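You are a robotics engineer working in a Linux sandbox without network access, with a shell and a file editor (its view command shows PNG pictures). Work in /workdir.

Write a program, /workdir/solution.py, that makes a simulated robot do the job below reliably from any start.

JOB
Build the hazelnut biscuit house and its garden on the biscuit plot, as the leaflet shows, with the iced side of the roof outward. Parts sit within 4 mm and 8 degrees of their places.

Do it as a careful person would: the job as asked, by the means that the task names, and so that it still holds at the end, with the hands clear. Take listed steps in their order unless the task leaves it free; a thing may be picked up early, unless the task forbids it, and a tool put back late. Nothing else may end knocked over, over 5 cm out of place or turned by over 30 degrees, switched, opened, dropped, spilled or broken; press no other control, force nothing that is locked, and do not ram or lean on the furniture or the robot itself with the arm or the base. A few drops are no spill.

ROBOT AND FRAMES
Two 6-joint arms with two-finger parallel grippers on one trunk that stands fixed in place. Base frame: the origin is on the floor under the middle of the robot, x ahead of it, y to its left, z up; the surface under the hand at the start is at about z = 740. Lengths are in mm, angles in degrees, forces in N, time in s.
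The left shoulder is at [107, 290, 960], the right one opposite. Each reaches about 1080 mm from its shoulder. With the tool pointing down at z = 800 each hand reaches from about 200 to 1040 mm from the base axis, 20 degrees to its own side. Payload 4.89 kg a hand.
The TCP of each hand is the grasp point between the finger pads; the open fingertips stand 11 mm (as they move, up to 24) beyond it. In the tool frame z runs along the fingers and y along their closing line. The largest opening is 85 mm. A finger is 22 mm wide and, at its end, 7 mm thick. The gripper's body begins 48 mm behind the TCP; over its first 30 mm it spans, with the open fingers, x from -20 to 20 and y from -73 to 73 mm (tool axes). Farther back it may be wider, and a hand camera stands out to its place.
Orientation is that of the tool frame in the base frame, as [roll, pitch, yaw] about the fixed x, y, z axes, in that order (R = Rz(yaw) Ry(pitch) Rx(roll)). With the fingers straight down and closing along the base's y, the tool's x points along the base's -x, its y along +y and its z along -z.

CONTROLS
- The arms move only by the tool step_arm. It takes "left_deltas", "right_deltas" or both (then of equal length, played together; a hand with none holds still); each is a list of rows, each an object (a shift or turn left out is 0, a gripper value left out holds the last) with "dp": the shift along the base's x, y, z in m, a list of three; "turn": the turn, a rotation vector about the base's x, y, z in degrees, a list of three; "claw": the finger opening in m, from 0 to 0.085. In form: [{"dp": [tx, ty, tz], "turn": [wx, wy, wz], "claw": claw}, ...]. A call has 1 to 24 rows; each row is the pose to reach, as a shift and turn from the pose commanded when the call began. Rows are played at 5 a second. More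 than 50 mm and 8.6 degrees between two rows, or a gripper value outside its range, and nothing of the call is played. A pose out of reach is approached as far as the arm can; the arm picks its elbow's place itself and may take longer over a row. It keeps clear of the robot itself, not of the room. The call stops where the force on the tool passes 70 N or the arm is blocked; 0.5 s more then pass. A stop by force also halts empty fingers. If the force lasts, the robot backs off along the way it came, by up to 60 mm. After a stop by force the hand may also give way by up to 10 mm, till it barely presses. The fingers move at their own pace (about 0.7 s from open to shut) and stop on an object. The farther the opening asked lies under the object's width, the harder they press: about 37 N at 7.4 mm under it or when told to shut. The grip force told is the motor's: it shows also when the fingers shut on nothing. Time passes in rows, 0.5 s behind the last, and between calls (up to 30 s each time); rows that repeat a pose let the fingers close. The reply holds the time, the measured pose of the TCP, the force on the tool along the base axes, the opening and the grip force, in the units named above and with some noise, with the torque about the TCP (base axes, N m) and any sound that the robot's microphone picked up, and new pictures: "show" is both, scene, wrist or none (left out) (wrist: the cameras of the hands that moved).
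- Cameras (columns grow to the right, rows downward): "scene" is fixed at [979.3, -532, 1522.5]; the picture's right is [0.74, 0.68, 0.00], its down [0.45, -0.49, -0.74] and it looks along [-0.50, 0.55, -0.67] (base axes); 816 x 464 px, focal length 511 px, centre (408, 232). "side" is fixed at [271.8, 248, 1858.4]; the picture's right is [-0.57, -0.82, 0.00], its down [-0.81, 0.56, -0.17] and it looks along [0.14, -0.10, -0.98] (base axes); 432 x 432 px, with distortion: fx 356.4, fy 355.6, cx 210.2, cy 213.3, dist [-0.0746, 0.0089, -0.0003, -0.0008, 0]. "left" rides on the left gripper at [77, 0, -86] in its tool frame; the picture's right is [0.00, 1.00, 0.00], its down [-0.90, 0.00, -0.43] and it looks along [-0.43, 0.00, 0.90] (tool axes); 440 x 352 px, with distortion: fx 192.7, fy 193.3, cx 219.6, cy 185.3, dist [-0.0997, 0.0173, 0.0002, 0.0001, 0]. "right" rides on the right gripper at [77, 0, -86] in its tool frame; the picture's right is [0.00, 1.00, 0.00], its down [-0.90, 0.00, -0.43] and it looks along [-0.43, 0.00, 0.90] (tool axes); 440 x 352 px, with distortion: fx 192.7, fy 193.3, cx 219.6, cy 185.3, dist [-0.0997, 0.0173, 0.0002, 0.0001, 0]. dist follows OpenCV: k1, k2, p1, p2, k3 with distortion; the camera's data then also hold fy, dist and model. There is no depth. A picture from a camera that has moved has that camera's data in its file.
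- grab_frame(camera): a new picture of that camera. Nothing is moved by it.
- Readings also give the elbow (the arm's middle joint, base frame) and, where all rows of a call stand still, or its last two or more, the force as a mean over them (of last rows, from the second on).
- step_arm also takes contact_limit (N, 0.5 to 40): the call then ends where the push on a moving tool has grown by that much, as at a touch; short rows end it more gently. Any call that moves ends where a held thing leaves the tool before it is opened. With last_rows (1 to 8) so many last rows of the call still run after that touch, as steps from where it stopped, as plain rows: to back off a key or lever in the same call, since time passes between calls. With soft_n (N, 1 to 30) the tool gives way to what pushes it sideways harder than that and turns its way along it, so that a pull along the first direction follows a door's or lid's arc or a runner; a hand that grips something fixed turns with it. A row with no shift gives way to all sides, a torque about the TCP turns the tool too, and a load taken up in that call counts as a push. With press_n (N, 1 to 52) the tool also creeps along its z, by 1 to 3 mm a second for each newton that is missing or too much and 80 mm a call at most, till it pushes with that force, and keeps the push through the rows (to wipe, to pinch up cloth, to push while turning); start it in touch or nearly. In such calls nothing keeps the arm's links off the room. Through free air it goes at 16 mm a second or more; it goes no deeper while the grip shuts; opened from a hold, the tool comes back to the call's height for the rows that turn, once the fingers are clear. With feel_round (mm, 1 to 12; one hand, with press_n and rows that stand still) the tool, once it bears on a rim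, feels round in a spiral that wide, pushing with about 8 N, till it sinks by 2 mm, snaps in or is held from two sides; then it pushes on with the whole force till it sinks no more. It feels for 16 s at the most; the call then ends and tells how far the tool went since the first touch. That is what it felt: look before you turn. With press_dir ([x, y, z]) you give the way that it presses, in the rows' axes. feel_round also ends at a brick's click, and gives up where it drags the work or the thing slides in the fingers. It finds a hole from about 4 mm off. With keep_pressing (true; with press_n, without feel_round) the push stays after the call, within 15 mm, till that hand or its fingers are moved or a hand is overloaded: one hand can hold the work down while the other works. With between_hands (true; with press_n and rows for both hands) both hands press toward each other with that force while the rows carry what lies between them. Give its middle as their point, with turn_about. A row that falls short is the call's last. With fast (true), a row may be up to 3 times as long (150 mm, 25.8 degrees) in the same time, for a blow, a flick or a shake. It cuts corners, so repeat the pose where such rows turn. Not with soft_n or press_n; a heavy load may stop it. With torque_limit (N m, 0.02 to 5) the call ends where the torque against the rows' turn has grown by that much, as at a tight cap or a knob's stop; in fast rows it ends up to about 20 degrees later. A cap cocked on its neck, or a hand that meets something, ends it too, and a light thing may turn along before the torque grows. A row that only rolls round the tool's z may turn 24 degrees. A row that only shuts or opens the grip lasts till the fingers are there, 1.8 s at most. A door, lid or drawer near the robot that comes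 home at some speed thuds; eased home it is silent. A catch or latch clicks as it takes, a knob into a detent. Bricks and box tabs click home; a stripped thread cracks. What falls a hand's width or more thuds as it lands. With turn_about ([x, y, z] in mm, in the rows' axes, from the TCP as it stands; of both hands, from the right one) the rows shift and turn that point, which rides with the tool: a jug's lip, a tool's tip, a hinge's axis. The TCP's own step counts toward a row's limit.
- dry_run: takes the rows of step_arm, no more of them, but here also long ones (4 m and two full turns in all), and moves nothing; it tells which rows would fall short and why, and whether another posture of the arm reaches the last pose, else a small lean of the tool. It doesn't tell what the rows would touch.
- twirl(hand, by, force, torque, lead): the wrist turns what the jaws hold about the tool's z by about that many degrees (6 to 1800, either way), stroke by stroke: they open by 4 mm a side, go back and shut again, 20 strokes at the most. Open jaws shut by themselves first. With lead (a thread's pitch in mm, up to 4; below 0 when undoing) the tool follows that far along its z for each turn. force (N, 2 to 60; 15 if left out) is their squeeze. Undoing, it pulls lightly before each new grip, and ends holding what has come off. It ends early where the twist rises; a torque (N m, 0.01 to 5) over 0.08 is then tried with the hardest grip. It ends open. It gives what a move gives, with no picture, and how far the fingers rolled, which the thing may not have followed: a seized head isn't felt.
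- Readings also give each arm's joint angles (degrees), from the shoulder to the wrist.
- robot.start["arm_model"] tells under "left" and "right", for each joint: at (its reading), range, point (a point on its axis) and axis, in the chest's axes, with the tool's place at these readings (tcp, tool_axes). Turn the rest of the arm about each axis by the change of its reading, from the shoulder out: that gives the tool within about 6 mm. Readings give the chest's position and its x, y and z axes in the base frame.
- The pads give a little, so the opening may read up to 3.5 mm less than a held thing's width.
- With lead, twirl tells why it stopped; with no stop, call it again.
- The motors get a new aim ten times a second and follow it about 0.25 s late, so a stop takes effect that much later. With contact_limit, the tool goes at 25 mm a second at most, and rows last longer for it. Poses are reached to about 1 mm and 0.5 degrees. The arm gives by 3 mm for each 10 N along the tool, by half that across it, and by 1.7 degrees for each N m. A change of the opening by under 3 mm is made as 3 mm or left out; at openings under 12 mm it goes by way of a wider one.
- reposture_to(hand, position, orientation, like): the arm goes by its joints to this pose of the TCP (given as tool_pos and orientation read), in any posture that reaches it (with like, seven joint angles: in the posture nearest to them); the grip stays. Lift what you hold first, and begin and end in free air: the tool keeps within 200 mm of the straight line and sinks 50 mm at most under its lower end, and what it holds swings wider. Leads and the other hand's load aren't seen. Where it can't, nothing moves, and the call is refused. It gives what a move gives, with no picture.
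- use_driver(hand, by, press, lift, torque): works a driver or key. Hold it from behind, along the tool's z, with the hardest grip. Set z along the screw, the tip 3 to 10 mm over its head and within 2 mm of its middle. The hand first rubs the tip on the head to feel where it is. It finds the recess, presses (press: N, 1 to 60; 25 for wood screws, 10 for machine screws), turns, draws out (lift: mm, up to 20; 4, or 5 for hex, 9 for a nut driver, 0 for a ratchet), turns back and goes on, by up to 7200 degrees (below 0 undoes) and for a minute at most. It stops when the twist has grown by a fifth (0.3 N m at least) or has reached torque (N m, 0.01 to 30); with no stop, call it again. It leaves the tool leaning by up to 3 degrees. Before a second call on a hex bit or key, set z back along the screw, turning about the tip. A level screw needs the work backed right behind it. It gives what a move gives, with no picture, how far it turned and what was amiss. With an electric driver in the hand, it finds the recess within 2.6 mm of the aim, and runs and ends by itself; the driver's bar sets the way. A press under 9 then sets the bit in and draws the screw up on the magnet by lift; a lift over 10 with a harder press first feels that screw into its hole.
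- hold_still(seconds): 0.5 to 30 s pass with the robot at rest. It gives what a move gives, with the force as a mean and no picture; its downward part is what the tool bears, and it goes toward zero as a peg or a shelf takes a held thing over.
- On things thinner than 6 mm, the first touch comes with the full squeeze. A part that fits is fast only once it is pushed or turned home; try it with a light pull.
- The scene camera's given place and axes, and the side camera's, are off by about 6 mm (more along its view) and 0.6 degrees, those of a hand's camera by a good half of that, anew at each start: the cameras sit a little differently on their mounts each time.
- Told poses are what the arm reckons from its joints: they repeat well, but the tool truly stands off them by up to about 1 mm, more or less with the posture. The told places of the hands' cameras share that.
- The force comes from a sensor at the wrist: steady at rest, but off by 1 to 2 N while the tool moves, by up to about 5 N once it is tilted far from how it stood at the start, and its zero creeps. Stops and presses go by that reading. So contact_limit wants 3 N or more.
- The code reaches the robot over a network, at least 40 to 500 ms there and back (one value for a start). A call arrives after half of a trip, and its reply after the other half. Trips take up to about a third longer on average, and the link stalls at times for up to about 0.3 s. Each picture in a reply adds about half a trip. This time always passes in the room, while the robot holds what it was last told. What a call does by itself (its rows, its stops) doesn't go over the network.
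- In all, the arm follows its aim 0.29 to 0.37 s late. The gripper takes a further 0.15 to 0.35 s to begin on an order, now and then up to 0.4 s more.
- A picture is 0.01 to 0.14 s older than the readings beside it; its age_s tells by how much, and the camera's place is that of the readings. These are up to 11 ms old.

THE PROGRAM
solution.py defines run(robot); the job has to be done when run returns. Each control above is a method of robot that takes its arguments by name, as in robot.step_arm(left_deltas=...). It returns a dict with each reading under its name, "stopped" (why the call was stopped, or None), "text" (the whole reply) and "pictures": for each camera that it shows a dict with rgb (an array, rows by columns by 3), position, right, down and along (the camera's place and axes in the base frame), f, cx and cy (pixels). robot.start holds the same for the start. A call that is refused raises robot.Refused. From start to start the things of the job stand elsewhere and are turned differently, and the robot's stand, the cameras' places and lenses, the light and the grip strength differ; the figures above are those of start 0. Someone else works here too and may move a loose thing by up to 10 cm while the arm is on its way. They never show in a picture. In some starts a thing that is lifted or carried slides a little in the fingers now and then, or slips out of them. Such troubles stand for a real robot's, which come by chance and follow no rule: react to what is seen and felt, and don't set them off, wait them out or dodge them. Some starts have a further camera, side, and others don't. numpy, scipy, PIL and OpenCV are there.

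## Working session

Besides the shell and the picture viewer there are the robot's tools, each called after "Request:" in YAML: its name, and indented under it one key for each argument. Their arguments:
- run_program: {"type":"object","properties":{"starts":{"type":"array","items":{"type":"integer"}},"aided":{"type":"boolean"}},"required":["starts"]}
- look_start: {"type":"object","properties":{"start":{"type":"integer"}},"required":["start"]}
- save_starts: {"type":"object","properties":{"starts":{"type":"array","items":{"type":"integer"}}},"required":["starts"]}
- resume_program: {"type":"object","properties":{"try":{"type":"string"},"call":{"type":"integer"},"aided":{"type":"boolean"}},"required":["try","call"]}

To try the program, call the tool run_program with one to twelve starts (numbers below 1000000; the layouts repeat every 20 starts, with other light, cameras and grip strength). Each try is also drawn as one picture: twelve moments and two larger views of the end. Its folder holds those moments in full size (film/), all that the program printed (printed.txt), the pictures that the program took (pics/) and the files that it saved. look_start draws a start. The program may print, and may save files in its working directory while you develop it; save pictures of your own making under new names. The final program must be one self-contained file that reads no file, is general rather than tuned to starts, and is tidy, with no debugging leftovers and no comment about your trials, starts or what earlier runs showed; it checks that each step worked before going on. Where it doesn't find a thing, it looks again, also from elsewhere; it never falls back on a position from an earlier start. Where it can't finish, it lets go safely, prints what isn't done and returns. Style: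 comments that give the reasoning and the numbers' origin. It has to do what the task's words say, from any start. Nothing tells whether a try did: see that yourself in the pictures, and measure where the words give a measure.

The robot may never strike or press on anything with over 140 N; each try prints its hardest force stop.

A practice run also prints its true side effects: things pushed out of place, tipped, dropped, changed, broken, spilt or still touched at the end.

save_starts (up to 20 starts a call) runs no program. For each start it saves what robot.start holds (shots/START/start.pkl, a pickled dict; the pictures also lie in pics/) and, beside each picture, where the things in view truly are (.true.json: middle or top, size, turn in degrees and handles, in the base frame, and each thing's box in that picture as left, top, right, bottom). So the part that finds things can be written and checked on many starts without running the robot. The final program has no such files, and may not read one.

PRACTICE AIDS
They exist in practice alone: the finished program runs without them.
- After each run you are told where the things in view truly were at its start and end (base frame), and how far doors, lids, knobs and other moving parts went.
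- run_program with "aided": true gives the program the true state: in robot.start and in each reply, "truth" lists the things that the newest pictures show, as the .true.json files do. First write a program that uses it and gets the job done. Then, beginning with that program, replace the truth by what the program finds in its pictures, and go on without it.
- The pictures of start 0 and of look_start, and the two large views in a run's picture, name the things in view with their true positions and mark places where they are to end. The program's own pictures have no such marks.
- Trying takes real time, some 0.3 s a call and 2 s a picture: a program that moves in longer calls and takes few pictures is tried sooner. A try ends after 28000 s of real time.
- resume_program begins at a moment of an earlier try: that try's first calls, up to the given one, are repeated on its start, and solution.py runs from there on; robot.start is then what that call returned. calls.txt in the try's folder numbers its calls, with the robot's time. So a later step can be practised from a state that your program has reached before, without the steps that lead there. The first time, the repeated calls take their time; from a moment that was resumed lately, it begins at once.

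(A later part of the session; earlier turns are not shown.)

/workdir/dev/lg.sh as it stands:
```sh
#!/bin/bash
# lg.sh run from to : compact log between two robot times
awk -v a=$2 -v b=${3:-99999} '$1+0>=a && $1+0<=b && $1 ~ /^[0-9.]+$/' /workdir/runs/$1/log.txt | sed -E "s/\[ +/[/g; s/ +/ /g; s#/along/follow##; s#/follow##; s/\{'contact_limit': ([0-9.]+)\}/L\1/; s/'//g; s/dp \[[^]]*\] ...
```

```bash
cd /workdir/dev; cat parts/80_build.py parts/78_choose.py
```

```text
# ----------------------------------------------------------------------------- building

# Where to try, across and along the pads, after landing on a rim.  Slots are 1 mm wider than the
# panels and their tabs are chamfered lengthwise; the rods have half a millimetre all round.
PANEL_PROBES = [(0, 0), (0, 0), (0.7, 0), (-0.7, 0), (0, 1.2), (0, -1.2), (1.4, 0), (-1.4, 0), (0.9, 1.5),
                (-0.9, -1.5), (0.9, -1.5), (-0.9, 1.5), (2.1, 0), (-2.1, 0), (0, 3), (0, -3), (0, 0)]
ROD_PROBES = [(0, 0), (0, 1.1), (0, -1.1), (0.9, 0.55), (-0.9, -0.55), (0.9, -0.55), (-0.9, 0.55), (0, 0),
              *ring(0, 0, 2.0, 10), (0, 0), *ring(0, 0, 3.0, 14)]
# The squeeze that is enough for the hollow wafer rods, and how far under their width the jaws may be asked.
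GRIPS = {"roll": (0.75, 1.3), "chimney": (1.9, 1.6)}


class Builder(Planner):
    def grip(self, hand, kind, grasp):
        """Closes the jaws a little more at each try, till they hold the part lightly.

        Asked a millimetre under a thing's width they give 2 to 5 N.  From about 1.4 mm on they may
        give eight times that, and biscuit dents at 27 N: so only weak jaws are asked for more.
        """
        enough, most = GRIPS.get(kind, (3.0, 3.5))
        under, last = 1.0, -1.0
        while True:
            hand.fingers(grasp.width - under)
            if hand.squeeze < last + 0.5:           # the first tries also push the part to the middle
                under += 0.25
            last = hand.squeeze
            if last > enough or under > most:
                hand.firmness = last
                return last > enough / 2 and hand.opening < grasp.width + 3
            hand.fingers(grasp.open)

    def close_on(self, hand, grasp, body, probes=(0,)):
        """Goes in along a grasp's approach and grips; where a finger lands on something, it tries a little aside."""
        above, tool = hand.pose, body.pose @ grasp.pose
        for aside in probes:
            goal = tool @ shift(y=aside)
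            hand.feel((grasp.backed(goal, 9), 20), (goal, 20 if len(probes) == 1 else 10), limit=4)
            if np.linalg.norm((hand.pose - goal)[:3, 3]) < 2:
                break
            hand.straight(above, speed=40)
        else:
            raise Trouble(f"the fingers met something on their way to the {body.kind}")
        if not self.grip(hand, body.kind, grasp):
            hand.fingers(grasp.open)
            hand.straight(above)
            raise Trouble(f"the {body.kind} was not gripped")
        # The pads square the part up; only within their plane does it stay as it stood.
        meant = inverse(grasp.pose)
        by, spin = between(meant, inverse(hand.pose) @ body.pose)
        hand.load, hand.home = part(body.kind, moved(meant, by * (1, 0, 1), spin * (0, 1, 0))), hand.pose

    def seize(self, hold, body):
        """Looks closely at a part in a rack, or at a loose one, then comes down on it and grips it."""
        scene, (_, hand, grasp, tool) = self.scene, hold
        rack, entry = scene.rack_of(body)
        self.failed.append(tool)
        views = self.close_views(hand, tool, grasp.open)
        if not views:
            raise Trouble(f"there is no view of the {body.kind}")
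        fit = self.fit_spare(views, body)
        if fit.support < 0.3:
            if entry is not None and self.rack_has_moved(rack):
                raise Trouble("the rack has been moved")
            raise Astray(f"the {body.kind} is not where it was", body)
        seen, obstacles = body.at(fit.pose), scene.among(scene.bodies([body]))
        if entry is None:
            body.pose = seen.pose = settled(seen, obstacles).pose
        elif body.kind == "roof" and icing(views, seen, obstacles.bodies) < -0.05:
            entry.pose = entry.pose @ turn(z=180)
            raise Trouble("the roof panel faces the other way")
        tool = seen.pose @ grasp.pose
        if obstacles.clearance(tool, grasp.open) < -1:
            why = f"there is no room for the fingers at the {body.kind}"
            raise Trouble(why) if entry is None else Astray(why, body)
        self.travel(hand, grasp.backed(tool, grasp.stand_off(body.kind)), grasp.open)
        self.close_on(hand, grasp, seen, (0, 1, -1, 2, -2, 3.2, -3.2) if entry is None else (0,))
        self.failed.pop()
        scene.take(body)

    def pick(self, hold, body):
        """Grips a part and lifts it: straight up, unless it lies under something."""
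        hand, loose = hold.hand, body in self.scene.loose
        self.seize(hold, body)
        obstacles, points = self.scene.obstacles(), carry(hand.held.pose, body.shape.points)

        def room(way):
            return way[2] + sum(min(3.0, obstacles.clearance(moved(hand.pose, by * way), hand.opening),
                                    *(other.distance(points + by * way).min() for other in obstacles.bodies))
                                for by in (5, 12, 22, 35))

        ways = [UP, -hand.pose[:3, 2]] + [unit(np.append(aside, 1)) for aside in ring(0, 0, 1, 8)]
        hand.straight(moved(hand.pose, (max(ways, key=room) if loose else UP) * max(hand.depth + 13, 30)), speed=60)

    def hand_over(self, choice, placings):
        """Passes a held part to the other hand, planning anew if it has swung in the fingers; gives the placing."""
        for _ in range(3):
            _, give, take, placing = choice
            giver, taker, kind = give.hand, take.hand, give.hand.load.kind
            self.bring(giver, give.tool)
            views = self.close_views(taker, take.tool, take.grasp.open)
            fit = self.fit_held(views, giver) if views else None
            if fit is None or credence(fit) < 0.55:
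                raise Trouble(f"the {kind} is not clearly seen in the hand")
            giver.load.pose, tool = inverse(giver.pose) @ fit.pose, fit.pose @ take.grasp.pose
            grasp = give.grasp.turned(inverse(give.grasp.pose @ giver.load.pose))
            if np.linalg.norm(between(take.tool, tool)[1]) < 12 and room_beside(grasp, take.grasp) > 1:
                above = take.grasp.backed(tool, take.grasp.stand_off(kind))
                taker.straight(above @ shift(z=-15), above, claw=take.grasp.open)
                self.close_on(taker, take.grasp, giver.held)
                giver.fingers(grasp.open)
                clear = grasp.backed(giver.pose, grasp.stand_off(kind) + 10)
                giver.straight(clear, clear @ shift(z=-70), speed=80)
                return placing
            self.park(taker)
            choice = self.relay(giver.held, [give._replace(grasp=grasp)], placings)
            if choice is None:
                break
        raise Trouble(f"the {kind} cannot be handed over as it hangs")

    def fetch(self, step):
        """Gets a spare part into a hand so that it can be placed; fallen ones first, as they lie in the way."""
        scene = self.scene
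        spares = [body for body in scene.spares() if body.kind == step.kind]
        fallen = sorted((body for body in spares if body in scene.loose), key=lambda body: -body.centre[2])[:1]
        placings = self.placings(step, fallen)
        self.make_room(part(step.kind, scene.plot @ step.release), 4 if placings else 35, fallen)
        choice = self.direct(fallen or spares, placings)
        if choice is None and fallen:
            body = fallen[0]
            for hand in self.hands:
                self.park(hand)
            passing = self.relay(body, self.rescues(body), placings)
            if passing is not None:
                self.pick(passing[0], body)
                return self.hand_over(passing, placings)
            self.make_room(body, 30, fallen)
            if scene.ground()[1].distance(body.centre) > 35:        # off the plot it can wait till its like are used
                choice = self.direct([spare for spare in spares if spare is not body], self.placings(step))
            if choice is None:
                self.move_aside(body, placings)
                raise Astray(f"no hold fits on the {body.kind} as it lies", body)
        if choice is None:
            raise Trouble(f"no hold fits on the {step.kind}")
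        body, pick, placing = choice
        self.pick(pick, body)
        return placing

    def make_room(self, body, margin, spared):
        """Moves other fallen parts away from a part or a place."""
        scene = self.scene
        for other in scene.loose:
            if other not in spared and other.distance(carry(body.pose, body.shape.points)).min() < margin:
                own = next(step for step in STEPS if step.kind == other.kind and step not in scene.built)
                self.move_aside(other, self.placings(own, [other]))

    def move_aside(self, body, placings):
        """Lays a loose part down at a better spot, or slides it there; that ends the try, as it has to be seen anew."""
        for hand in self.hands:
            self.park(hand)
        choice = self.clearing(body, self.rescues(body), placings)
        if choice is not None:
            pick, spot = choice
            self.pick(pick, body)
            pick.hand.home = spot
            raise Trouble(f"the {body.kind} has to be laid down at a better spot")
        choice = self.sliding(body, placings)
        if choice is not None:
            self.slide(body, *choice)
            raise Astray(f"the {body.kind} had to be slid to a better spot", body)

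    def slide(self, body, hand, tool, by):
        """Presses lightly on a part with the fingertips and draws it along; rubber grips it better than the table."""
        self.travel(hand, tool @ shift(z=-25), TIP_GAP)
        hand.feel((tool @ shift(z=-5), 20), (tool @ shift(z=10), 8), limit=3)
        start, rows = hand.pose, int(np.linalg.norm(by) / 6) + 1
        hand.follow([moved(start, by * k / rows) for k in range(rows + 1)], press_n=4, press_dir=[0, 0, -1])
        body.pose = moved(body.pose, (hand.pose - start)[:3, 3] * (1, 1, 0))
        hand.straight(moved(hand.pose, UP * 30), speed=60)

    def insert(self, hand, step, target):
        """Lowers the held part into its place; where it lands on a rim, it tries a little to the side."""
        out, shut, guessed, nearly = self.scene.plot[:3, :3] @ step.way_out, hand.opening, 0.0, 0
        # The camera of the other hand can tell how a panel sits in the fingers, but the dark door
        # hardly shows against them.
        watched = step.kind not in RODS and step.kind != "door"

        def left():
            # A roof panel that lands on its pegs gives way by prying the jaws apart, 2.4 mm for each one.
            pried = 2.4 * max(hand.opening - shut, 0) if step.kind == "roof" else 0
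            return (hand.held.pose - target)[:3, 3] @ out + pried

        for a, b in ROD_PROBES if step.kind in RODS else PANEL_PROBES:
            goal = target @ inverse(hand.load.pose)
            goal = moved(goal, a * goal[:3, 1] + b * unit(np.cross(goal[:3, 1], out)))
            # Slowly where the rim would be met, since a hard touch pushes the part up between the pads.
            hand.feel((moved(goal, out * (step.entry + 3)), 20), (moved(goal, out * (step.entry - 2.5)), 5),
                      (moved(goal, -out * (1.5 + min(abs(guessed), 3))), 12), limit=3)
            if left() < min(2.0, step.entry / 4) or step.entry == 0:
                return
            if step.kind == "roof":
                hand.straight(moved(hand.pose, out * (step.entry + 4)), speed=40)
                self.watch(hand)
                continue
            measured = watched and self.watch(hand)
            if not measured and left() > step.entry - 2.5:
                # Taken for the rim, the touch tells how far the part has slid.
                guessed += left() - step.entry
                hand.load.pose = inverse(hand.pose) @ moved(hand.held.pose, out * (step.entry - left()))
            elif 2 < left() < step.entry - 2.5:
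                hand.feel((moved(hand.pose, -out * (left() + 1)), 10), limit=8)
                if measured:
                    self.watch(hand)
            # If it stops twice in its slot, just short of home, the look after letting go decides.
            nearly += left() < min(6.5, step.entry - 2.5)
            if left() < 2.5 or nearly > 1:
                return
            hand.straight(moved(hand.pose, out * max(step.entry + 3 - left(), 12)), speed=40)
        raise Trouble(f"the {step.name} does not go in")

    def let_go(self, hand, slack):
        depth = hand.depth
        hand.fingers(hand.opening + slack)
        self.park(self.other(hand))                 # it may have been watching from close by
        hand.straight(hand.pose @ shift(z=-depth - 12), speed=40)

    def put_down(self, hand):
        """Sets a held part down where it was gripped, or under that spot, and counts it as lost."""
        try:
            hand.straight(moved(hand.pose, UP * (hand.depth + 20)), speed=60)
            self.bring(hand, moved(hand.home, UP * 30))
        except Astray:
            raise
        except Trouble as trouble:
            print(f"Setting the {hand.load.kind} down where the hand is: {trouble}.")
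        lowest = carry(hand.held.pose, hand.load.shape.points)[:, 2].min()
        hand.feel((moved(hand.pose, UP * (TABLE - lowest)), 15), limit=3)
        self.scene.lost.append(hand.held)
        self.let_go(hand, 7)

    def free_hands(self):
        """After a trouble: takes the empty hands out of the way, the higher one first, and sets down what is held."""
        for hand in sorted(self.hands, key=lambda hand: (hand.load is not None, -hand.pose[2, 3])):
            if hand.load is not None:
                self.put_down(hand)
            if hand.opening < 78:
                hand.fingers(hand.opening + 5)
            self.back_off(hand)
            if not self.other(hand).parked:
                self.park(hand)

    def build(self, step):
        scene, plan = self.scene, step.after(self.scene.built)
        _, hand, grasp, tool = self.fetch(plan)
        # The symmetric twin of the place that suits this hold, and the part as that twin sees it.
        target = inverse(scene.plot) @ tool @ inverse(grasp.pose)
        hand.load.pose = min((hand.load.pose @ flip for flip in symmetries(hand.load)),
                             key=lambda pose: abs((pose @ grasp.pose)[:3, :3] - np.eye(3)).sum())
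        above = scene.plot[:3, :3] @ step.way_out * (plan.entry + max(hand.depth + 5, 16))
        self.bring(hand, moved(scene.plot @ target @ inverse(hand.load.pose), above))
        if not self.sight_plot([hand.view()], [hand.held]):
            self.put_down(hand)
            self.seek_plot()
            raise Trouble("the plot was not where it should be")
        self.insert(hand, plan, scene.plot @ target)
        tool = hand.pose
        scene.built[step] = step.place
        self.let_go(hand, plan.slack)
        self.review(self.close_views(hand, tool, grasp.open), step)

    def check(self, bearing):
        """Looks at all that is built from four sides."""
< truncated lines 273-279 >
...et, checked = self.scene, collections.Counter(), False, False

        def attempt(task, most):
            tries[task] += 1
            if tries[task] > most:
                raise Stuck
            return tries[task] - 1

        while True:
            step = scene.step
            try:
                if upset:
                    attempt(("free", step), 40)
                    self.free_hands()
                    upset = False
                if scene.lost:
                    self.find(scene.lost[-1], attempt((scene.lost[-1], tries[step]), 3))
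                elif step is not None:
                    attempt(step, 12)
                    self.build(step)
                    checked = False
                elif not checked:
                    self.check(45 + 45 * attempt("check", 6))
                    checked = True
                else:
                    return
            except Trouble as trouble:
                print(f"{'Last check' if step is None else step.name.capitalize()}: {trouble}.")
                if isinstance(trouble, Astray):
                    scene.mislay(trouble.body)
                upset = True

    def withdraw(self):
        """Sets down what is still held and takes both hands away."""
        for _ in range(3):
            try:
                if any(hand.load is not None for hand in self.hands):
                    self.free_hands()
                for hand in self.hands:
                    self.park(hand)
                return
            except Trouble as trouble:
                print(f"Withdrawing: {trouble}.")


def run(robot):
    builder = Builder(robot)
    try:
        builder.survey()
        builder.work()
    except Stuck:
        print("Giving up after repeated tries.")
    except Trouble as trouble:
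        print(f"Giving up: {trouble}.")
    builder.withdraw()
    missing = [step.name for step in STEPS if step not in builder.scene.built]
    print("Not done: " + ", ".join(missing) + "." if missing else "The house and its garden are built.")

# ----------------------------------------------------------------------------- choosing holds

TIP_GAP = 5.0                                       # the opening with which the fingertips press on a part to slide it
Hold = collections.namedtuple("Hold", "merit hand grasp tool")


def best_first(holds):
    return sorted(holds, key=lambda hold: -hold.merit)


class Planner(Eyes):
    def __init__(self, robot):
        super().__init__(robot)
        self.failed = []                            # tool poses at which a pick has failed

    def placings(self, step, fallen=()):
        """The holds that fit at a part's place, with room to let go."""
        scene, holds, grasps = self.scene, [], placing_grasps(step)
        if fallen and step.kind not in RODS:        # as it lies, it may have to be taken at a slant
            grasps += [Grasp(pinch.pose, pinch.width, pinch.merit - 8, pinch.open - pinch.width)
                       for pinch in face_pinches(step.kind) + edge_pinches(step.kind)]
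        target, obstacles = part(step.kind, scene.plot @ step.release), scene.obstacles(fallen)
        for grasp, flip in itertools.product(grasps, symmetries(target)):
            tool = target.pose @ flip @ grasp.pose
            if tool[2, 2] > -0.5:
                continue
            room = min(obstacles.clearance(tool @ shift(z=-back), grasp.width + slack)
                       for back, slack in ((0, 0), (0, step.slack), (30, step.slack)))
            eye = carry(inverse(scene.plot) @ tool, (90, 0, 0))     # over the plot it sees more of it
            for hand in self.hands:
                if room >= 0 and self.usable(hand, tool, grasp.width, obstacles, 0):
                    merit = (grasp.merit + min(room, 4) - np.linalg.norm(eye[:2]) / 100
                             - 12 * tool[:3, 2] @ target.pose[:3, 2]
                             - hand.strain(tool, moved(tool, (0, 0, step.entry + 45))))
                    holds += [Hold(merit, hand, grasp, tool)] * bool(np.isfinite(merit))
        return best_first(holds)

    def picks(self, body, grasps):
        """The holds, of those given with their turned twins, that fit on a part where it is: (given, hold)."""
        obstacles, picks = self.scene.obstacles([body]), []
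        for given, flip in itertools.product(grasps, symmetries(body)):
            grasp = given.turned(flip)
            tool = body.pose @ grasp.pose
            if tool[2, 2] > -0.45 or obstacles.clearance(tool, grasp.width) < 0.3:
                continue
            down, *above = (obstacles.clearance(grasp.backed(tool, by), grasp.open) for by in (0, 4, 18, 35))
            if min(down, *above) < 0.3:
                continue
            failures = sum(abs(tool - old)[:3, :3].max() < 0.15 and np.linalg.norm((tool - old)[:3, 3]) < 8
                           for old in self.failed)
            for hand in self.hands:
                if self.usable(hand, tool, grasp.open, obstacles, 0):
                    merit = (min(*above, 4) - 3 * failures + hand.sign * tool[1, 3] / 200
                             - hand.strain(tool, grasp.backed(tool, 60)))
                    picks += [(given, Hold(merit, hand, grasp, tool))] * bool(np.isfinite(merit))
        return picks

    def direct(self, bodies, placings):
        """The best spare part that one hand can both pick and place: (part, pick, placing), or None."""
        choices = []
        for body in bodies:
            for given, pick in self.picks(body, list(dict.fromkeys(placing.grasp for placing in placings))):
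                for placing in (p for p in placings if p.grasp is given and p.hand is pick.hand):
                    way = pick.hand.stance(placing.tool) - pick.hand.stance(pick.tool)
                    effort = (np.linalg.norm(way[:2]) + 3 * abs(way[5])) / 200
                    choices.append((placing.merit + pick.merit - effort, body, pick, placing))
        return max(choices, key=lambda choice: choice[0])[1:] if choices else None

    def rescues(self, body):
        """All holds that fit on a fallen part."""
        return best_first(pick._replace(merit=pick.merit + pick.grasp.merit - 4 * pick.tool[2, 2])
                          for _, pick in self.picks(body, rescue_grasps(body.kind)))

    def roomy_poses(self, body, offsets, headings):
        """Poses of a part laid flat at some offsets, the roomiest first and at least 25 mm apart."""
        scene, options, kept = self.scene, [], []
        obstacles = scene.among(scene.bodies([body]) + [part(scene.step.kind, scene.plot @ scene.step.place)])
        for heading in headings:
            flat = turned_about_centre(laid_flat(body), (0, 0, heading))
            levels, costs = obstacles.crowding(carry(flat.pose, thinned(body.shape.core, 150)) + offsets[:, None])
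            lifts = levels - carry(flat.pose, body.shape.points)[:, 2].min()
            costs = costs + np.linalg.norm(offsets, axis=1) / 30 + abs(heading) / 45
            options += [(costs[k], moved(flat.pose, offsets[k] + UP * lifts[k])) for k in np.argsort(costs)[:150]]
        for _, pose in sorted(options, key=lambda option: option[0]):
            if all(np.linalg.norm(np.hstack(between(pose, other))) > 25 for other in kept):
                kept.append(pose)
        return kept

    def would_serve(self, body, pose, placings):
        """Whether a fallen part could be picked up and placed if it lay at another pose."""
        actual, body.pose = body.pose, pose
        choice = self.relay(body, self.rescues(body), placings) or self.direct([body], placings)
        body.pose = actual
        return choice is not None

    def clearing(self, body, picks, placings):
        """How to put a cramped part back in its rack or at a roomy spot: (pick, the tool's pose there), or None."""
        obstacles = self.scene.obstacles([body])
        slots = [slot.pose @ flip for slot in self.scene.slots(body.kind) for flip in symmetries(body)
                 if all(other.distance(carry(slot.pose, slot.shape.core)).min() > 0 for other in obstacles.bodies)]
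        spots = self.roomy_poses(body, grid(span(300, 10), span(300, 10), [0]), (0, -45, 45, -90, 90))
        for pose in slots + spots[:20]:
            for pick in picks[:20]:
                tool = pose @ pick.grasp.pose
                if (tool[2, 2] < -0.45 and self.usable(pick.hand, tool, pick.grasp.open, obstacles, 0)
                        and pick.hand.strain(tool) < 4):
                    if self.would_serve(body, pose, placings):
                        return pick, tool
                    break
        return None

    def sliding(self, body, placings):
        """How shut fingers can press on a part and slide it to a better spot: (hand, tool, shift), or None."""
        obstacles, everything = self.scene.obstacles([body]), self.scene.obstacles()
        core, rim = (carry(body.pose, thinned(points, 150)) for points in (body.shape.core, body.shape.points))
        offsets = np.array([(x, y, 0) for radius in (20, 45, 75, 110) for x, y in ring(0, 0, radius, 24)])
        swept = rim + UP + offsets[:, None, None] * np.linspace(0, 1, 20)[:, None, None]
        gaps = np.array([other.distance(swept).min(2) for other in obstacles.bodies])
        free = (gaps > np.minimum(gaps[..., :1], 0) - 0.8).all((0, 2))
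        # If it is hemmed in all round, a short drag may still change how it lies.
        poses = self.roomy_poses(body, offsets[free] if free.any() else offsets[:24] / 2, (0,))[:10]
        spots = core[np.argsort(np.linalg.norm(core - core.mean(0), axis=1))[np.array([0, 1, 3, 6]) * len(core) // 10]]
        leans = [(0, 0)] + ring(0, 0, 25, 8) + ring(0, 0, 45, 8)
        for pose in sorted(poses, key=lambda pose: not self.would_serve(body, pose, placings)):
            by = (body.at(pose).centre - body.centre) * (1, 1, 0)
            # Best with the fingers side by side to the way, so that a rod lies between their tips.
            headings = np.degrees(np.arctan2(by[1], by[0])) + np.array([0, 180, 90, -90, 45, -45])
            for lean, spot, heading, hand in itertools.product(leans, spots, headings, self.hands):
                tool = stance_poses([*spot, *lean, heading])[0] @ shift(z=-SHUT_TIP - 6)
                if (all(self.usable(hand, moved(tool, by * share), TIP_GAP, obstacles, 1) for share in (0, 0.3, 0.6, 1))
                        and everything.clearance(tool @ shift(z=-12), TIP_GAP) > 0 and hand.strain(tool) < 4):
                    return hand, tool, by
        return None

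    def relay(self, body, picks, placings):
        """How one hand picks up a fallen part and the other takes it over: (pick, give, take, placing), or None."""
        pairs = [(pick, placing.grasp.turned(flip), placing) for pick in picks[:60] for placing in placings[:150]
                 for flip in symmetries(body) if pick.hand is not placing.hand]
        pairs = [(pick, grasp, placing) for pick, grasp, placing in pairs
                 if -0.75 < pick.grasp.pose[:3, 2] @ grasp.pose[:3, 2] < 0.7]        # 45 to 140 degrees apart
        pairs.sort(key=lambda pair: -pair[0].merit - pair[2].merit / 2)
        room = functools.lru_cache(None)(room_beside)
        for least in (6, 3):
            fitting = (pair for pair in pairs[:4000] if room(pair[0].grasp, pair[1]) >= least)
            for pick, grasp, placing in itertools.islice(fitting, 12):
                pose = self.meeting(body, pick, grasp, placing)
                if pose is not None:
                    return (pick, pick._replace(tool=pose @ pick.grasp.pose),
                            Hold(0, placing.hand, grasp, pose @ grasp.pose), placing)
        return None

    def meeting(self, body, pick, grasp, placing):
        """The part's pose for a handover: low over a free spot, each hand leaning in from its own side."""
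        giver, taker, obstacles = pick.hand, placing.hand, self.scene.obstacles([body])
        heights, hazard = obstacles.heights(15), obstacles.hazards()
        a, b = pick.grasp.pose[:3, 2], grasp.pose[:3, 2]
        middle, across = unit(a + b), unit(a - b)
        own = frame(body.shape.centre, np.c_[across, np.cross(middle, across), middle])
        upright = frame(axes=[[0, taker.sign, 0], [taker.sign, 0, 0], [0, 0, -1]])
        outline = thinned(body.shape.points, 80)
        cloud = np.vstack([outline] + [carry(g.pose, gripper_points(g.open)[::4]) for g in (pick.grasp, grasp)])
        spots, options = grid(np.arange(380, 760, 40), span(400, 40), [0]), []
        for roll, pitch, yaw in itertools.product(span(15, 15), span(20, 20), span(70, 35)):
            pose = turn(z=yaw) @ turn(roll) @ turn(y=pitch) @ upright @ inverse(own)
            points = carry(pose, cloud) + spots[:, None]
            cells = obstacles.cells(points)
            lifts = (heights[cells] + 22 - points[..., 2]).max(1)
            costs = ((lifts + points[:, :80, 2].min(1) - TABLE) / 25 + hazard[cells][:, :80].mean(1)
                     + cdist(spots[:, :2], [pick.tool[:2, 3], placing.tool[:2, 3]]).sum(1) / 300
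                     + (abs(roll) + abs(pitch) + abs(yaw) / 2) / 40)
            options += [(costs[k], moved(pose, spots[k] + (0, 0, lifts[k]))) for k in np.argsort(costs)[:30]]
        for _, pose in sorted(options, key=lambda option: option[0])[:500:2]:
            give, take = pose @ pick.grasp.pose, pose @ grasp.pose
            if (giver.strain(give) < 3 and taker.strain(take) < 3
                    and apart(giver.figure(giver.solve(give)), taker.figure(taker.solve(take))) > 20
                    and all(self.usable(hand, tool @ shift(z=-back), 40, obstacles, 8)
                            for hand, tool in ((giver, give), (taker, take)) for back in (0, 100))
                    and self.can_meet(giver, give, taker, take)):
                return pose
        return None

    def can_meet(self, giver, give, taker, take):
        """Asks the robot whether its parked arms can come to these poses, one after the other."""
        def line(hand, pose):
            return list(stance_poses(np.linspace(hand.stance(), hand.stance(pose), 9)[1:]))

        first = line(giver, give) + [give] * 9
        second = [taker.pose] * 8 + line(taker, take @ shift(z=-70)) + [take]
        return "fall short" not in self.robot.dry_run(**giver.rows(first), **taker.rows(second))["text"]


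def room_beside(give, take):
    """The least gap between two hands on one part, as the one comes and the other leaves."""
    def gap(standing, width, moving, ways):
        hand = [Body("hand", shape, standing.pose) for shape in gripper_shapes(round(width))]
        near = Obstacles(hand, -1e4, np.zeros((1, 3)))
        return min(near.clearance(moving.backed(moving.pose, by), moving.open) for by in ways)

    least = gap(give, give.width, take, (0,))
    return least if least < 3 else min(least, gap(give, give.width, take, (15, 35)),
                                       gap(take, take.width, give, (0, 12, 30)))
```

```bash
cd /workdir/dev; ls ../runs | tail -8; python3 notes.py '030*s3' '030*s1' '030*s19' '030*s17'
```

```text
029_start118
029_start138
030_start1
030_start14
030_start17
030_start19
030_start3
030_start7
```

```bash
cd /workdir/dev; python3 notes.py '030_start3' '030_start1' '030_start19' '030_start17'; cat ck.py | head -30
```

```text
030_start3
80 left wall: DROP@bring F27(z763 y1.0 e2) Rr65.0/0.,
252 right wall:
313 doorway gable: DROP@bring F52(z809 y0.5 e2)
457 window gable: DROP@bring F68(z755 y1.0 e2) Rr54.5/-0.5, NOROOM R0 had to be slid to a better spot F80(z755 y1.0 e2) Rr54.5/0.5,
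807 door: DROP@bring F99(z749 y0.9) Rl54.0/0., SLIP F111(z751 y0.9) Rl54.0/0., is not clearly seen in hand F125(z750 y0.9) Rl54.0/0., arm fell short
1306 left roof panel: DROP@bring F141(z760 y1.0 e2) Rl83.2/-0.5, The left roof panel AMISS F158(z845 y0.7 e2)
1530 right roof panel: DROP@bring F170(z763 y1.0 e2) Rr17.6/-0.5,
1749 ridge roll:
1784 chimney: DROP@bring F199(z769 y0.0) Rr18.0/0., MET Rr18.0/0., MET Rr18.0/0., MET Rr18.0/0., MET Rr18.0/0., MET Rr18.0/0., NOGRIP Rr18.0/0., NOGRIP Rr18.0/0., MET Rr18.0/0., MET Rr18.0/0., MET Rr18.0/0., MET GIVEN UP chimney
2594 left fir foot: DROP@bring F233(z758 y1.0 e2) Rl52.0/0.,
2771 right fir foot: DROP@bring F252(z757 y1.0 e1) Rl55.0/0., out of reach++ F270(z787 y0.0 e2) out of reach+ F290(z779 y0.0 e2)
3188 left fir crown:
3242 right fir crown:
3287 left side fence: DROP@lift F312(z768 y0.0 e1)
3433 right side fence: DROP@bring F329(z780 y0.0 e64)
3612 left front fence: DROP@bring F348(z751 y1.0 e1) Rr60.0/0.5, arm fell short Rr60.0/-0.5, arm fell short Rl41.0/0.5, NOGRIP Rl41.0/-0.5, NOGRIP Rr60.0/0.5, arm fell short Rr60.0/-0.5, arm fell short Rl41.0/0.5, NOGRIP Rl41.0/-0.5, NOGRIP Rl60.0/0.5, GONE F368(z750 y1.0 e2) Rl60.0/0.,
4345 right front fence: DROP@bring F389(z749 y0.9 e2) Rr60.0/-0.5,
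4559 left gate post: DROP@bring arm fell short F416(z755 y0.6 e1) R0
4769 right gate post:+ RELOC DROP@bring F433(z754 y0.5 e0) R0 RELOC F445(z746 y0.4 e1) Rl12.0/0., The house and its garden are built
030_start1
67 left wall: DROP@ins F28(z788 y0.0 e1)
137 right wall: DROP@bring F40(z763 y1.0 e1) Rl65.0/0., NOGRIP Rl65.0/0., NOGRIP Rl65.0/0., NOGRIP Rl65.0/0., NOGRIP Rl74.0/0., NOGRIP Rl74.0/0., NOGRIP Rl74.0/0., NOGRIP Rl65.0/0., NOGRIP Rl65.0/0., NOGRIP Rl65.0/0., NOGRIP Rl65.0/0., NOGRIP GIVEN UP right wall
1024 door: DROP@bring arm fell short++ GIVEN UP door , left fir , right fir , left fir , right fir , left side , right side , left front , right front , left gate , right gate
030_start19
69 left wall: SLIP F27(z784 y0.0 e1)
236 right wall: DROP@bring F48(z797 y0.0 e1)
379 doorway gable: DROP@bring F65(z808 y0.0 e1)
544 window gable: DROP@bring F83(z808 y0.0 e1)
685 door: DROP@bring F100(z754 y0.0)
842 left roof panel: DROP@bring F117(z796 y0.0 e1)
1022 right roof panel: DROP@bring F137(z763 y1.0 e1) Rr17.6/-0.5,
1201 ridge roll:
1238 chimney: DROP@bring F157(z768 y1.0) R0 had to be slid to a better spot F167(z768 y1.0) Rl18.0/0., The right roof panel AMISS F184(z846 y0.7 e1)
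1566 right roof panel: Rr17.6/-0.5, SLIP F196(z848 y0.7 e1) The right roof panel AMISS F225(z844 y0.5 e1) Rr17.6/0.5, right panel NOTIN F257(z763 y1.0 e1) Rr17.6/0.5, The right roof panel AMISS F285(z845 y0.5 e1) Rr17.6/0.5, The right roof panel AMISS F310(z844 y0.5 e1) Rr17.6/0.5, SLIP F322(z763 y1.0 e1) Rr17.6/-0.5, is not clearly seen in hand F336(z763 y1.0 e1) Rr17.6/-0.5, right panel NOTIN F368(z765 y1.0 e1) Rr17.6/0.5, MET Rr17.6/-0.5, MET GIVEN UP right roof panel
3077 left fir foot: DROP@lift F384(z776 y0.2 e1) SLIP F396(z764 y1.0 e0) Rl42.0/0.,
3329 right fir foot: DROP@ins F416(z778 y0.0 e1)
3421 left fir crown: DROP@ins F429(z799 y0.0 e1)
3516 right fir crown: DROP@bring F441(z765 y0.2 e1) Rl7.0/0.,
3736 left side fence:
3776 right side fence: EXC at right side lot @ step.release, 4 if placings else 35, fallen
030_start17
68 left wall: DROP@ins F28(z788 y0.0 e1)
147 right wall: DROP@ins F41(z788 y0.0 e1)
229 doorway gable: DROP@ins F54(z819 y0.0 e2)
316 window gable: DROP@bring F65(z820 y0.0 e1)
470 door: DROP@bring F82(z749 y0.9) Rl54.0/0.5,
640 left roof panel: DROP@bring F101(z763 y1.0 e2) Rl17.6/-0.5,
880 right roof panel: DROP@ins F134(z846 y0.7 e2)
949 ridge roll:
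994 chimney: DROP@bring NF+ F183(z743 y0.1) R0 NOHOLD as it lies NF++ GIVEN UP chimney
1664 left fir foot: DROP@bring F245(z778 y0.2 e1)
1792 right fir foot:
1829 left fir crown: DROP@ins F269(z799 y0.0 e1)
1903 right fir crown: DROP@bring F279(z756 y0.0 e1) Rl7.0/0., The right fir crown AMISS F297(z799 y0.0 e1)
2139 left side fence: DROP@bring F309(z757 y0.9 e1) Rl60.0/0.,
2357 right side fence: DROP@bring F329(z767 y0.0 e76)
2491 left front fence: DROP@bring F346(z780 y0.0 e2)
2614 right front fence: DROP@ins F364(z770 y0.0 e2)
2684 left gate post: DROP@bring F376(z763 y0.8 e1) Rl12.0/0.,
2877 right gate post: DROP@bring F394(z788 y0.0 e2) The house and its garden are built
# ck.py run... : hardest squeeze, robot time, notes
import sys,glob,re
for r in sys.argv[1:]:
  for d in sorted(glob.glob('/workdir/runs/'+r)):
    sq=[];F=0;step='';hard=[]
    for l in open(d+'/log.txt'):
        m=re.search(r'===== (.*)',l)
        if m: step=m.group(1)
        m=re.search(r'F \[(.*?)\] w (\S+) (\S+)',l)
        if m:
            f=sum(float(x)**2 for x in m.group(1).split())**.5; s=float(m.group(3))
            if s>14 or f>16: hard.append((step,round(s),round(f)))
    out={}
    for st,s,f in hard: out[st]=(max(out.get(st,(0,0))[0],s),max(out.get(st,(0,0))[1],f))
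    print(d.split('/')[-1],out)
```

```bash
cd /workdir/dev; python3 ck.py '030*'; W=200 ./lg.sh 030_start1 205 270; W=200 ./lg.sh 030_start1 1040 1085 | head -30
```

```text
030_start1 {}
030_start14 {'doorway gable': (26, 3), 'left roof panel': (24, 2)}
030_start17 {'doorway gable': (24, 1), 'window gable': (24, 1), 'door': (23, 1), 'left roof panel': (20, 2), 'left fir foot': (22, 3), 'right fir foot': (24, 2), 'left fir crown': (24, 1), 'right fir crown': (24, 2), 'left side fence': (23, 3), 'right side fence': (22, 2)}
030_start19 {'left wall': (19, 1), 'right wall': (19, 1), 'doorway gable': (20, 1), 'window gable': (20, 2), 'door': (20, 1), 'left roof panel': (20, 3), 'right roof panel': (20, 4), 'left fir foot': (20, 1), 'right fir foot': (20, 1), 'left fir crown': (20, 1), 'right fir crown': (20, 3)}
030_start3 {'left wall': (32, 1), 'left roof panel': (33, 4)}
030_start7 {'left wall': (17, 1), 'right wall': (17, 1), 'doorway gable': (18, 1), 'door': (17, 2), 'left roof panel': (17, 4), 'right roof panel': (17, 2), 'left fir foot': (18, 2), 'right fir foot': (17, 4), 'left fir crown': (17, 3), 'right fir crown': (17, 1), 'left side fence': (17, 1), 'right side fence': (17, 1), 'left front fence': (17, 1), 'right front fence': (17, 2)}
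 207.8 #103 picture 37 left find/look_about/views/view
 207.8 #104 l along/follow 11 -> [538.7 44.5 890.8] [-145.3 2.8 130.8] F [0.7 -1.2 -0.7] w 85.1 0.1 
 210.9 #105 picture 38 left find/look_about/views/view
 210.9 #106 l along/follow 16 -> [395.5 6.4 856.1] [150.5 19.4 74.9] F [1.3 -0.4 1.2] w 85.1 0.0 
 215.0 #107 picture 39 left find/look_about/views/view
 215.0 #108 l along/follow 15 -> [445.4 -60.7 836.4] [144.7 -3. 131. ] F [1.3 0.7 2.5] w 85.1 0.1 
 218.9 #109 picture 40 left find/look_about/views/view
 218.9 NOTE found wall [447. 18. 763.] up [-0. 1. 0.] err [0. -0.6 -0.2] pictures to 40
 218.9 ===== right wall
 218.9 #110 l along/follow 17 -> [349.8 430.4 1100. ] [-179.7 0.2 179.8] F [0.3 0.1 -0.3] w 85.1 0.0 
 240.3 NOTE relay (left, np.float64(65.0), array([0., 0., 1.]), array([414., 7., 825.]))
 240.3 #112 l along/follow 14 -> [509. 88.4 852.7] [-180. -0.3 -162.7] F [-0.4 -0.4 -0.1] w 79.2 0.2 
 249.4 #113 picture 41 left seize/close_views/views/view
 249.4 #114 l along/follow 6 -> [536.2 3.4 837.8] [179.9 0.1 -162.7] F [0.7 -0.2 0.2] w 79.2 0.1 
 251.5 #115 picture 42 left seize/close_views/views/view
 251.5 #116 l along/follow 5 -> [489.9 35.6 792.5] [180. 0.1 -162.2] F [0.5 0.5 0.2] w 79.2 0.0 
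 253.5 #117 l feel/follow 7 L4 -> [489. 34.8 778.1] [-180. 0.1 -162.7] F [0.8 0. 0.3] w 79.2 0.0 
 255.6 #118 l fingers/follow 2 -> [488.9 34.8 778.2] [-180. 0.1 -162.7] F [0.6 -0.2 0. ] w 64.8 1.0 
 257.2 #119 l fingers/follow 2 -> [488.9 34.8 778.2] [-180. 0.1 -162.7] F [0.4 0. -0.2] w 79.6 0.0 
 258.8 #120 l fingers/follow 2 -> [488.9 34.8 778.2] [-180. 0.1 -162.7] F [0.8 -0.1 -0.1] w 64.8 0.5 
 260.3 #121 l fingers/follow 2 -> [488.9 34.8 778.2] [-180. 0.1 -162.7] F [0.6 0. -0.1] w 78.8 0.0 
 261.9 #122 l fingers/follow 2 -> [488.9 34.8 778.3] [-180. 0.1 -162.7] F [0.5 -0.1 0.2] w 64.8 1.9 
 263.6 #123 l fingers/follow 2 -> [489. 34.8 778.3] [-180. 0.1 -162.7] F [0.6 -0.1 0. ] w 79.6 0.0 
 265.2 #124 l fingers/follow 2 -> [489. 34.8 778.3] [-180. 0.1 -162.7] F [0.6 -0.1 0.1] w 64.4 3.0 
 266.7 #125 l fingers/follow 2 -> [489. 34.8 778.3] [-180. 0.1 -162.7] F [0.5 -0.2 -0.3] w 79.6 0.0 
 268.3 #126 l fingers/follow 2 -> [489. 34.8 778.3] [-180. 0.1 -162.7] F [0.5 -0.1 -0.3] w 64.8 1.3 
 269.9 #127 l fingers/follow 2 -> [489. 34.8 778.4] [-180. 0.1 -162.7] F [0.4 -0.2 -0.1] w 78.8 0.1 
 1041.3 #517 l fingers/follow 2 -> [372.5 364.3 791.4] [180. 22. 90.] F [0. -0.7 -0.5] w 20.7 0.1 
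 1042.8 #518 l fingers/follow 2 -> [372.5 364.3 791.4] [180. 22. 90.] F [-0.2 -0.5 -0.3] w 6.8 3.2 
 1044.4 #519 l along/follow 5 -> [372.4 364.4 836.1] [180. 22. 90.] F [-0.5 -0.7 -1.1] w 6.8 3.9 
 1046.1 NOTE SIMULATED DROP [work, build, bring, along] 16 23
 1046.1 #520 l bring 19 -> [383.3 124.6 838.7] [-179.9 21.6 173.2] F [-0.5 -0.3 0.9] w 10.8 0.1 
 1051.2 #521 l fingers/follow 2 -> [383.2 124.7 838.6] [-179.9 21.6 173.2] F [-0.4 -0.4 1.3] w 10.8 0.1 
 1052.4 !!!!! TROUBLE the door slipped out of the fingers
 1052.4 NOTE Door: the door slipped out of the fingers.
 1052.4 #522 l fingers/follow 2 -> [383.2 124.7 838.6] [-179.9 21.6 173.2] F [-0.5 -0.2 0.9] w 15.6 0.1 
 1053.9 #524 l along/follow 9 -> [366.7 127.4 920.5] [-179.9 21.6 173.2] F [0.3 -0.7 0.7] w 15.6 0.1 
 1056.6 #525 l along/follow 6 -> [434.2 123.3 942.1] [179.7 0.2 -179.8] F [-0.5 -0.2 -0.2] w 85.1 0.0 
 1058.7 #526 picture 65 left find/look_about/views/view
 1058.7 #527 l along/follow 7 -> [434.2 32.1 917.4] [150.1 0.1 179.9] F [0.7 0.5 0.7] w 85.1 0.1 
 1061.0 #528 picture 66 left find/look_about/views/view
 1061.0 #529 l along/follow 8 -> [519.7 123.5 896.2] [-179.7 -30.1 179.8] F [0. -1. -1.1] w 85.1 0.0 
 1063.5 #530 picture 67 left find/look_about/views/view
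 1063.5 #531 l along/follow 8 -> [433.8 214. 917.1] [-150.2 0. -179.9] F [0. -0.9 -0.9] w 85.1 0.1 
 1066.0 #532 picture 68 left find/look_about/views/view
 1066.0 #533 l along/follow 8 -> [337.3 123.1 938.1] [-179.9 29.7 -179.8] F [0.3 0. 1.8] w 85.1 0.0 
 1068.5 #534 picture 69 left find/look_about/views/view
 1068.5 #535 l along/follow 12 -> [349.9 430.8 1100.3] [-179.9 0.1 179.8] F [0.1 -0.9 0. ] w 85.1 0.0 
 1076.8 #536 r along/follow 19 -> [306.9 144.1 836. ] [-179.8 0. 179.7] F [0.4 0.1 0.9] w 85.1 0.0 
 1081.4 #537 picture 70 right find/look_about/views/view
 1081.4 #538 r along/follow 20 -> [278.5 58.1 803. ] [-150.4 -19.4 75. ] F [0.1 2.3 1.9] w 85.1 0.1 
```

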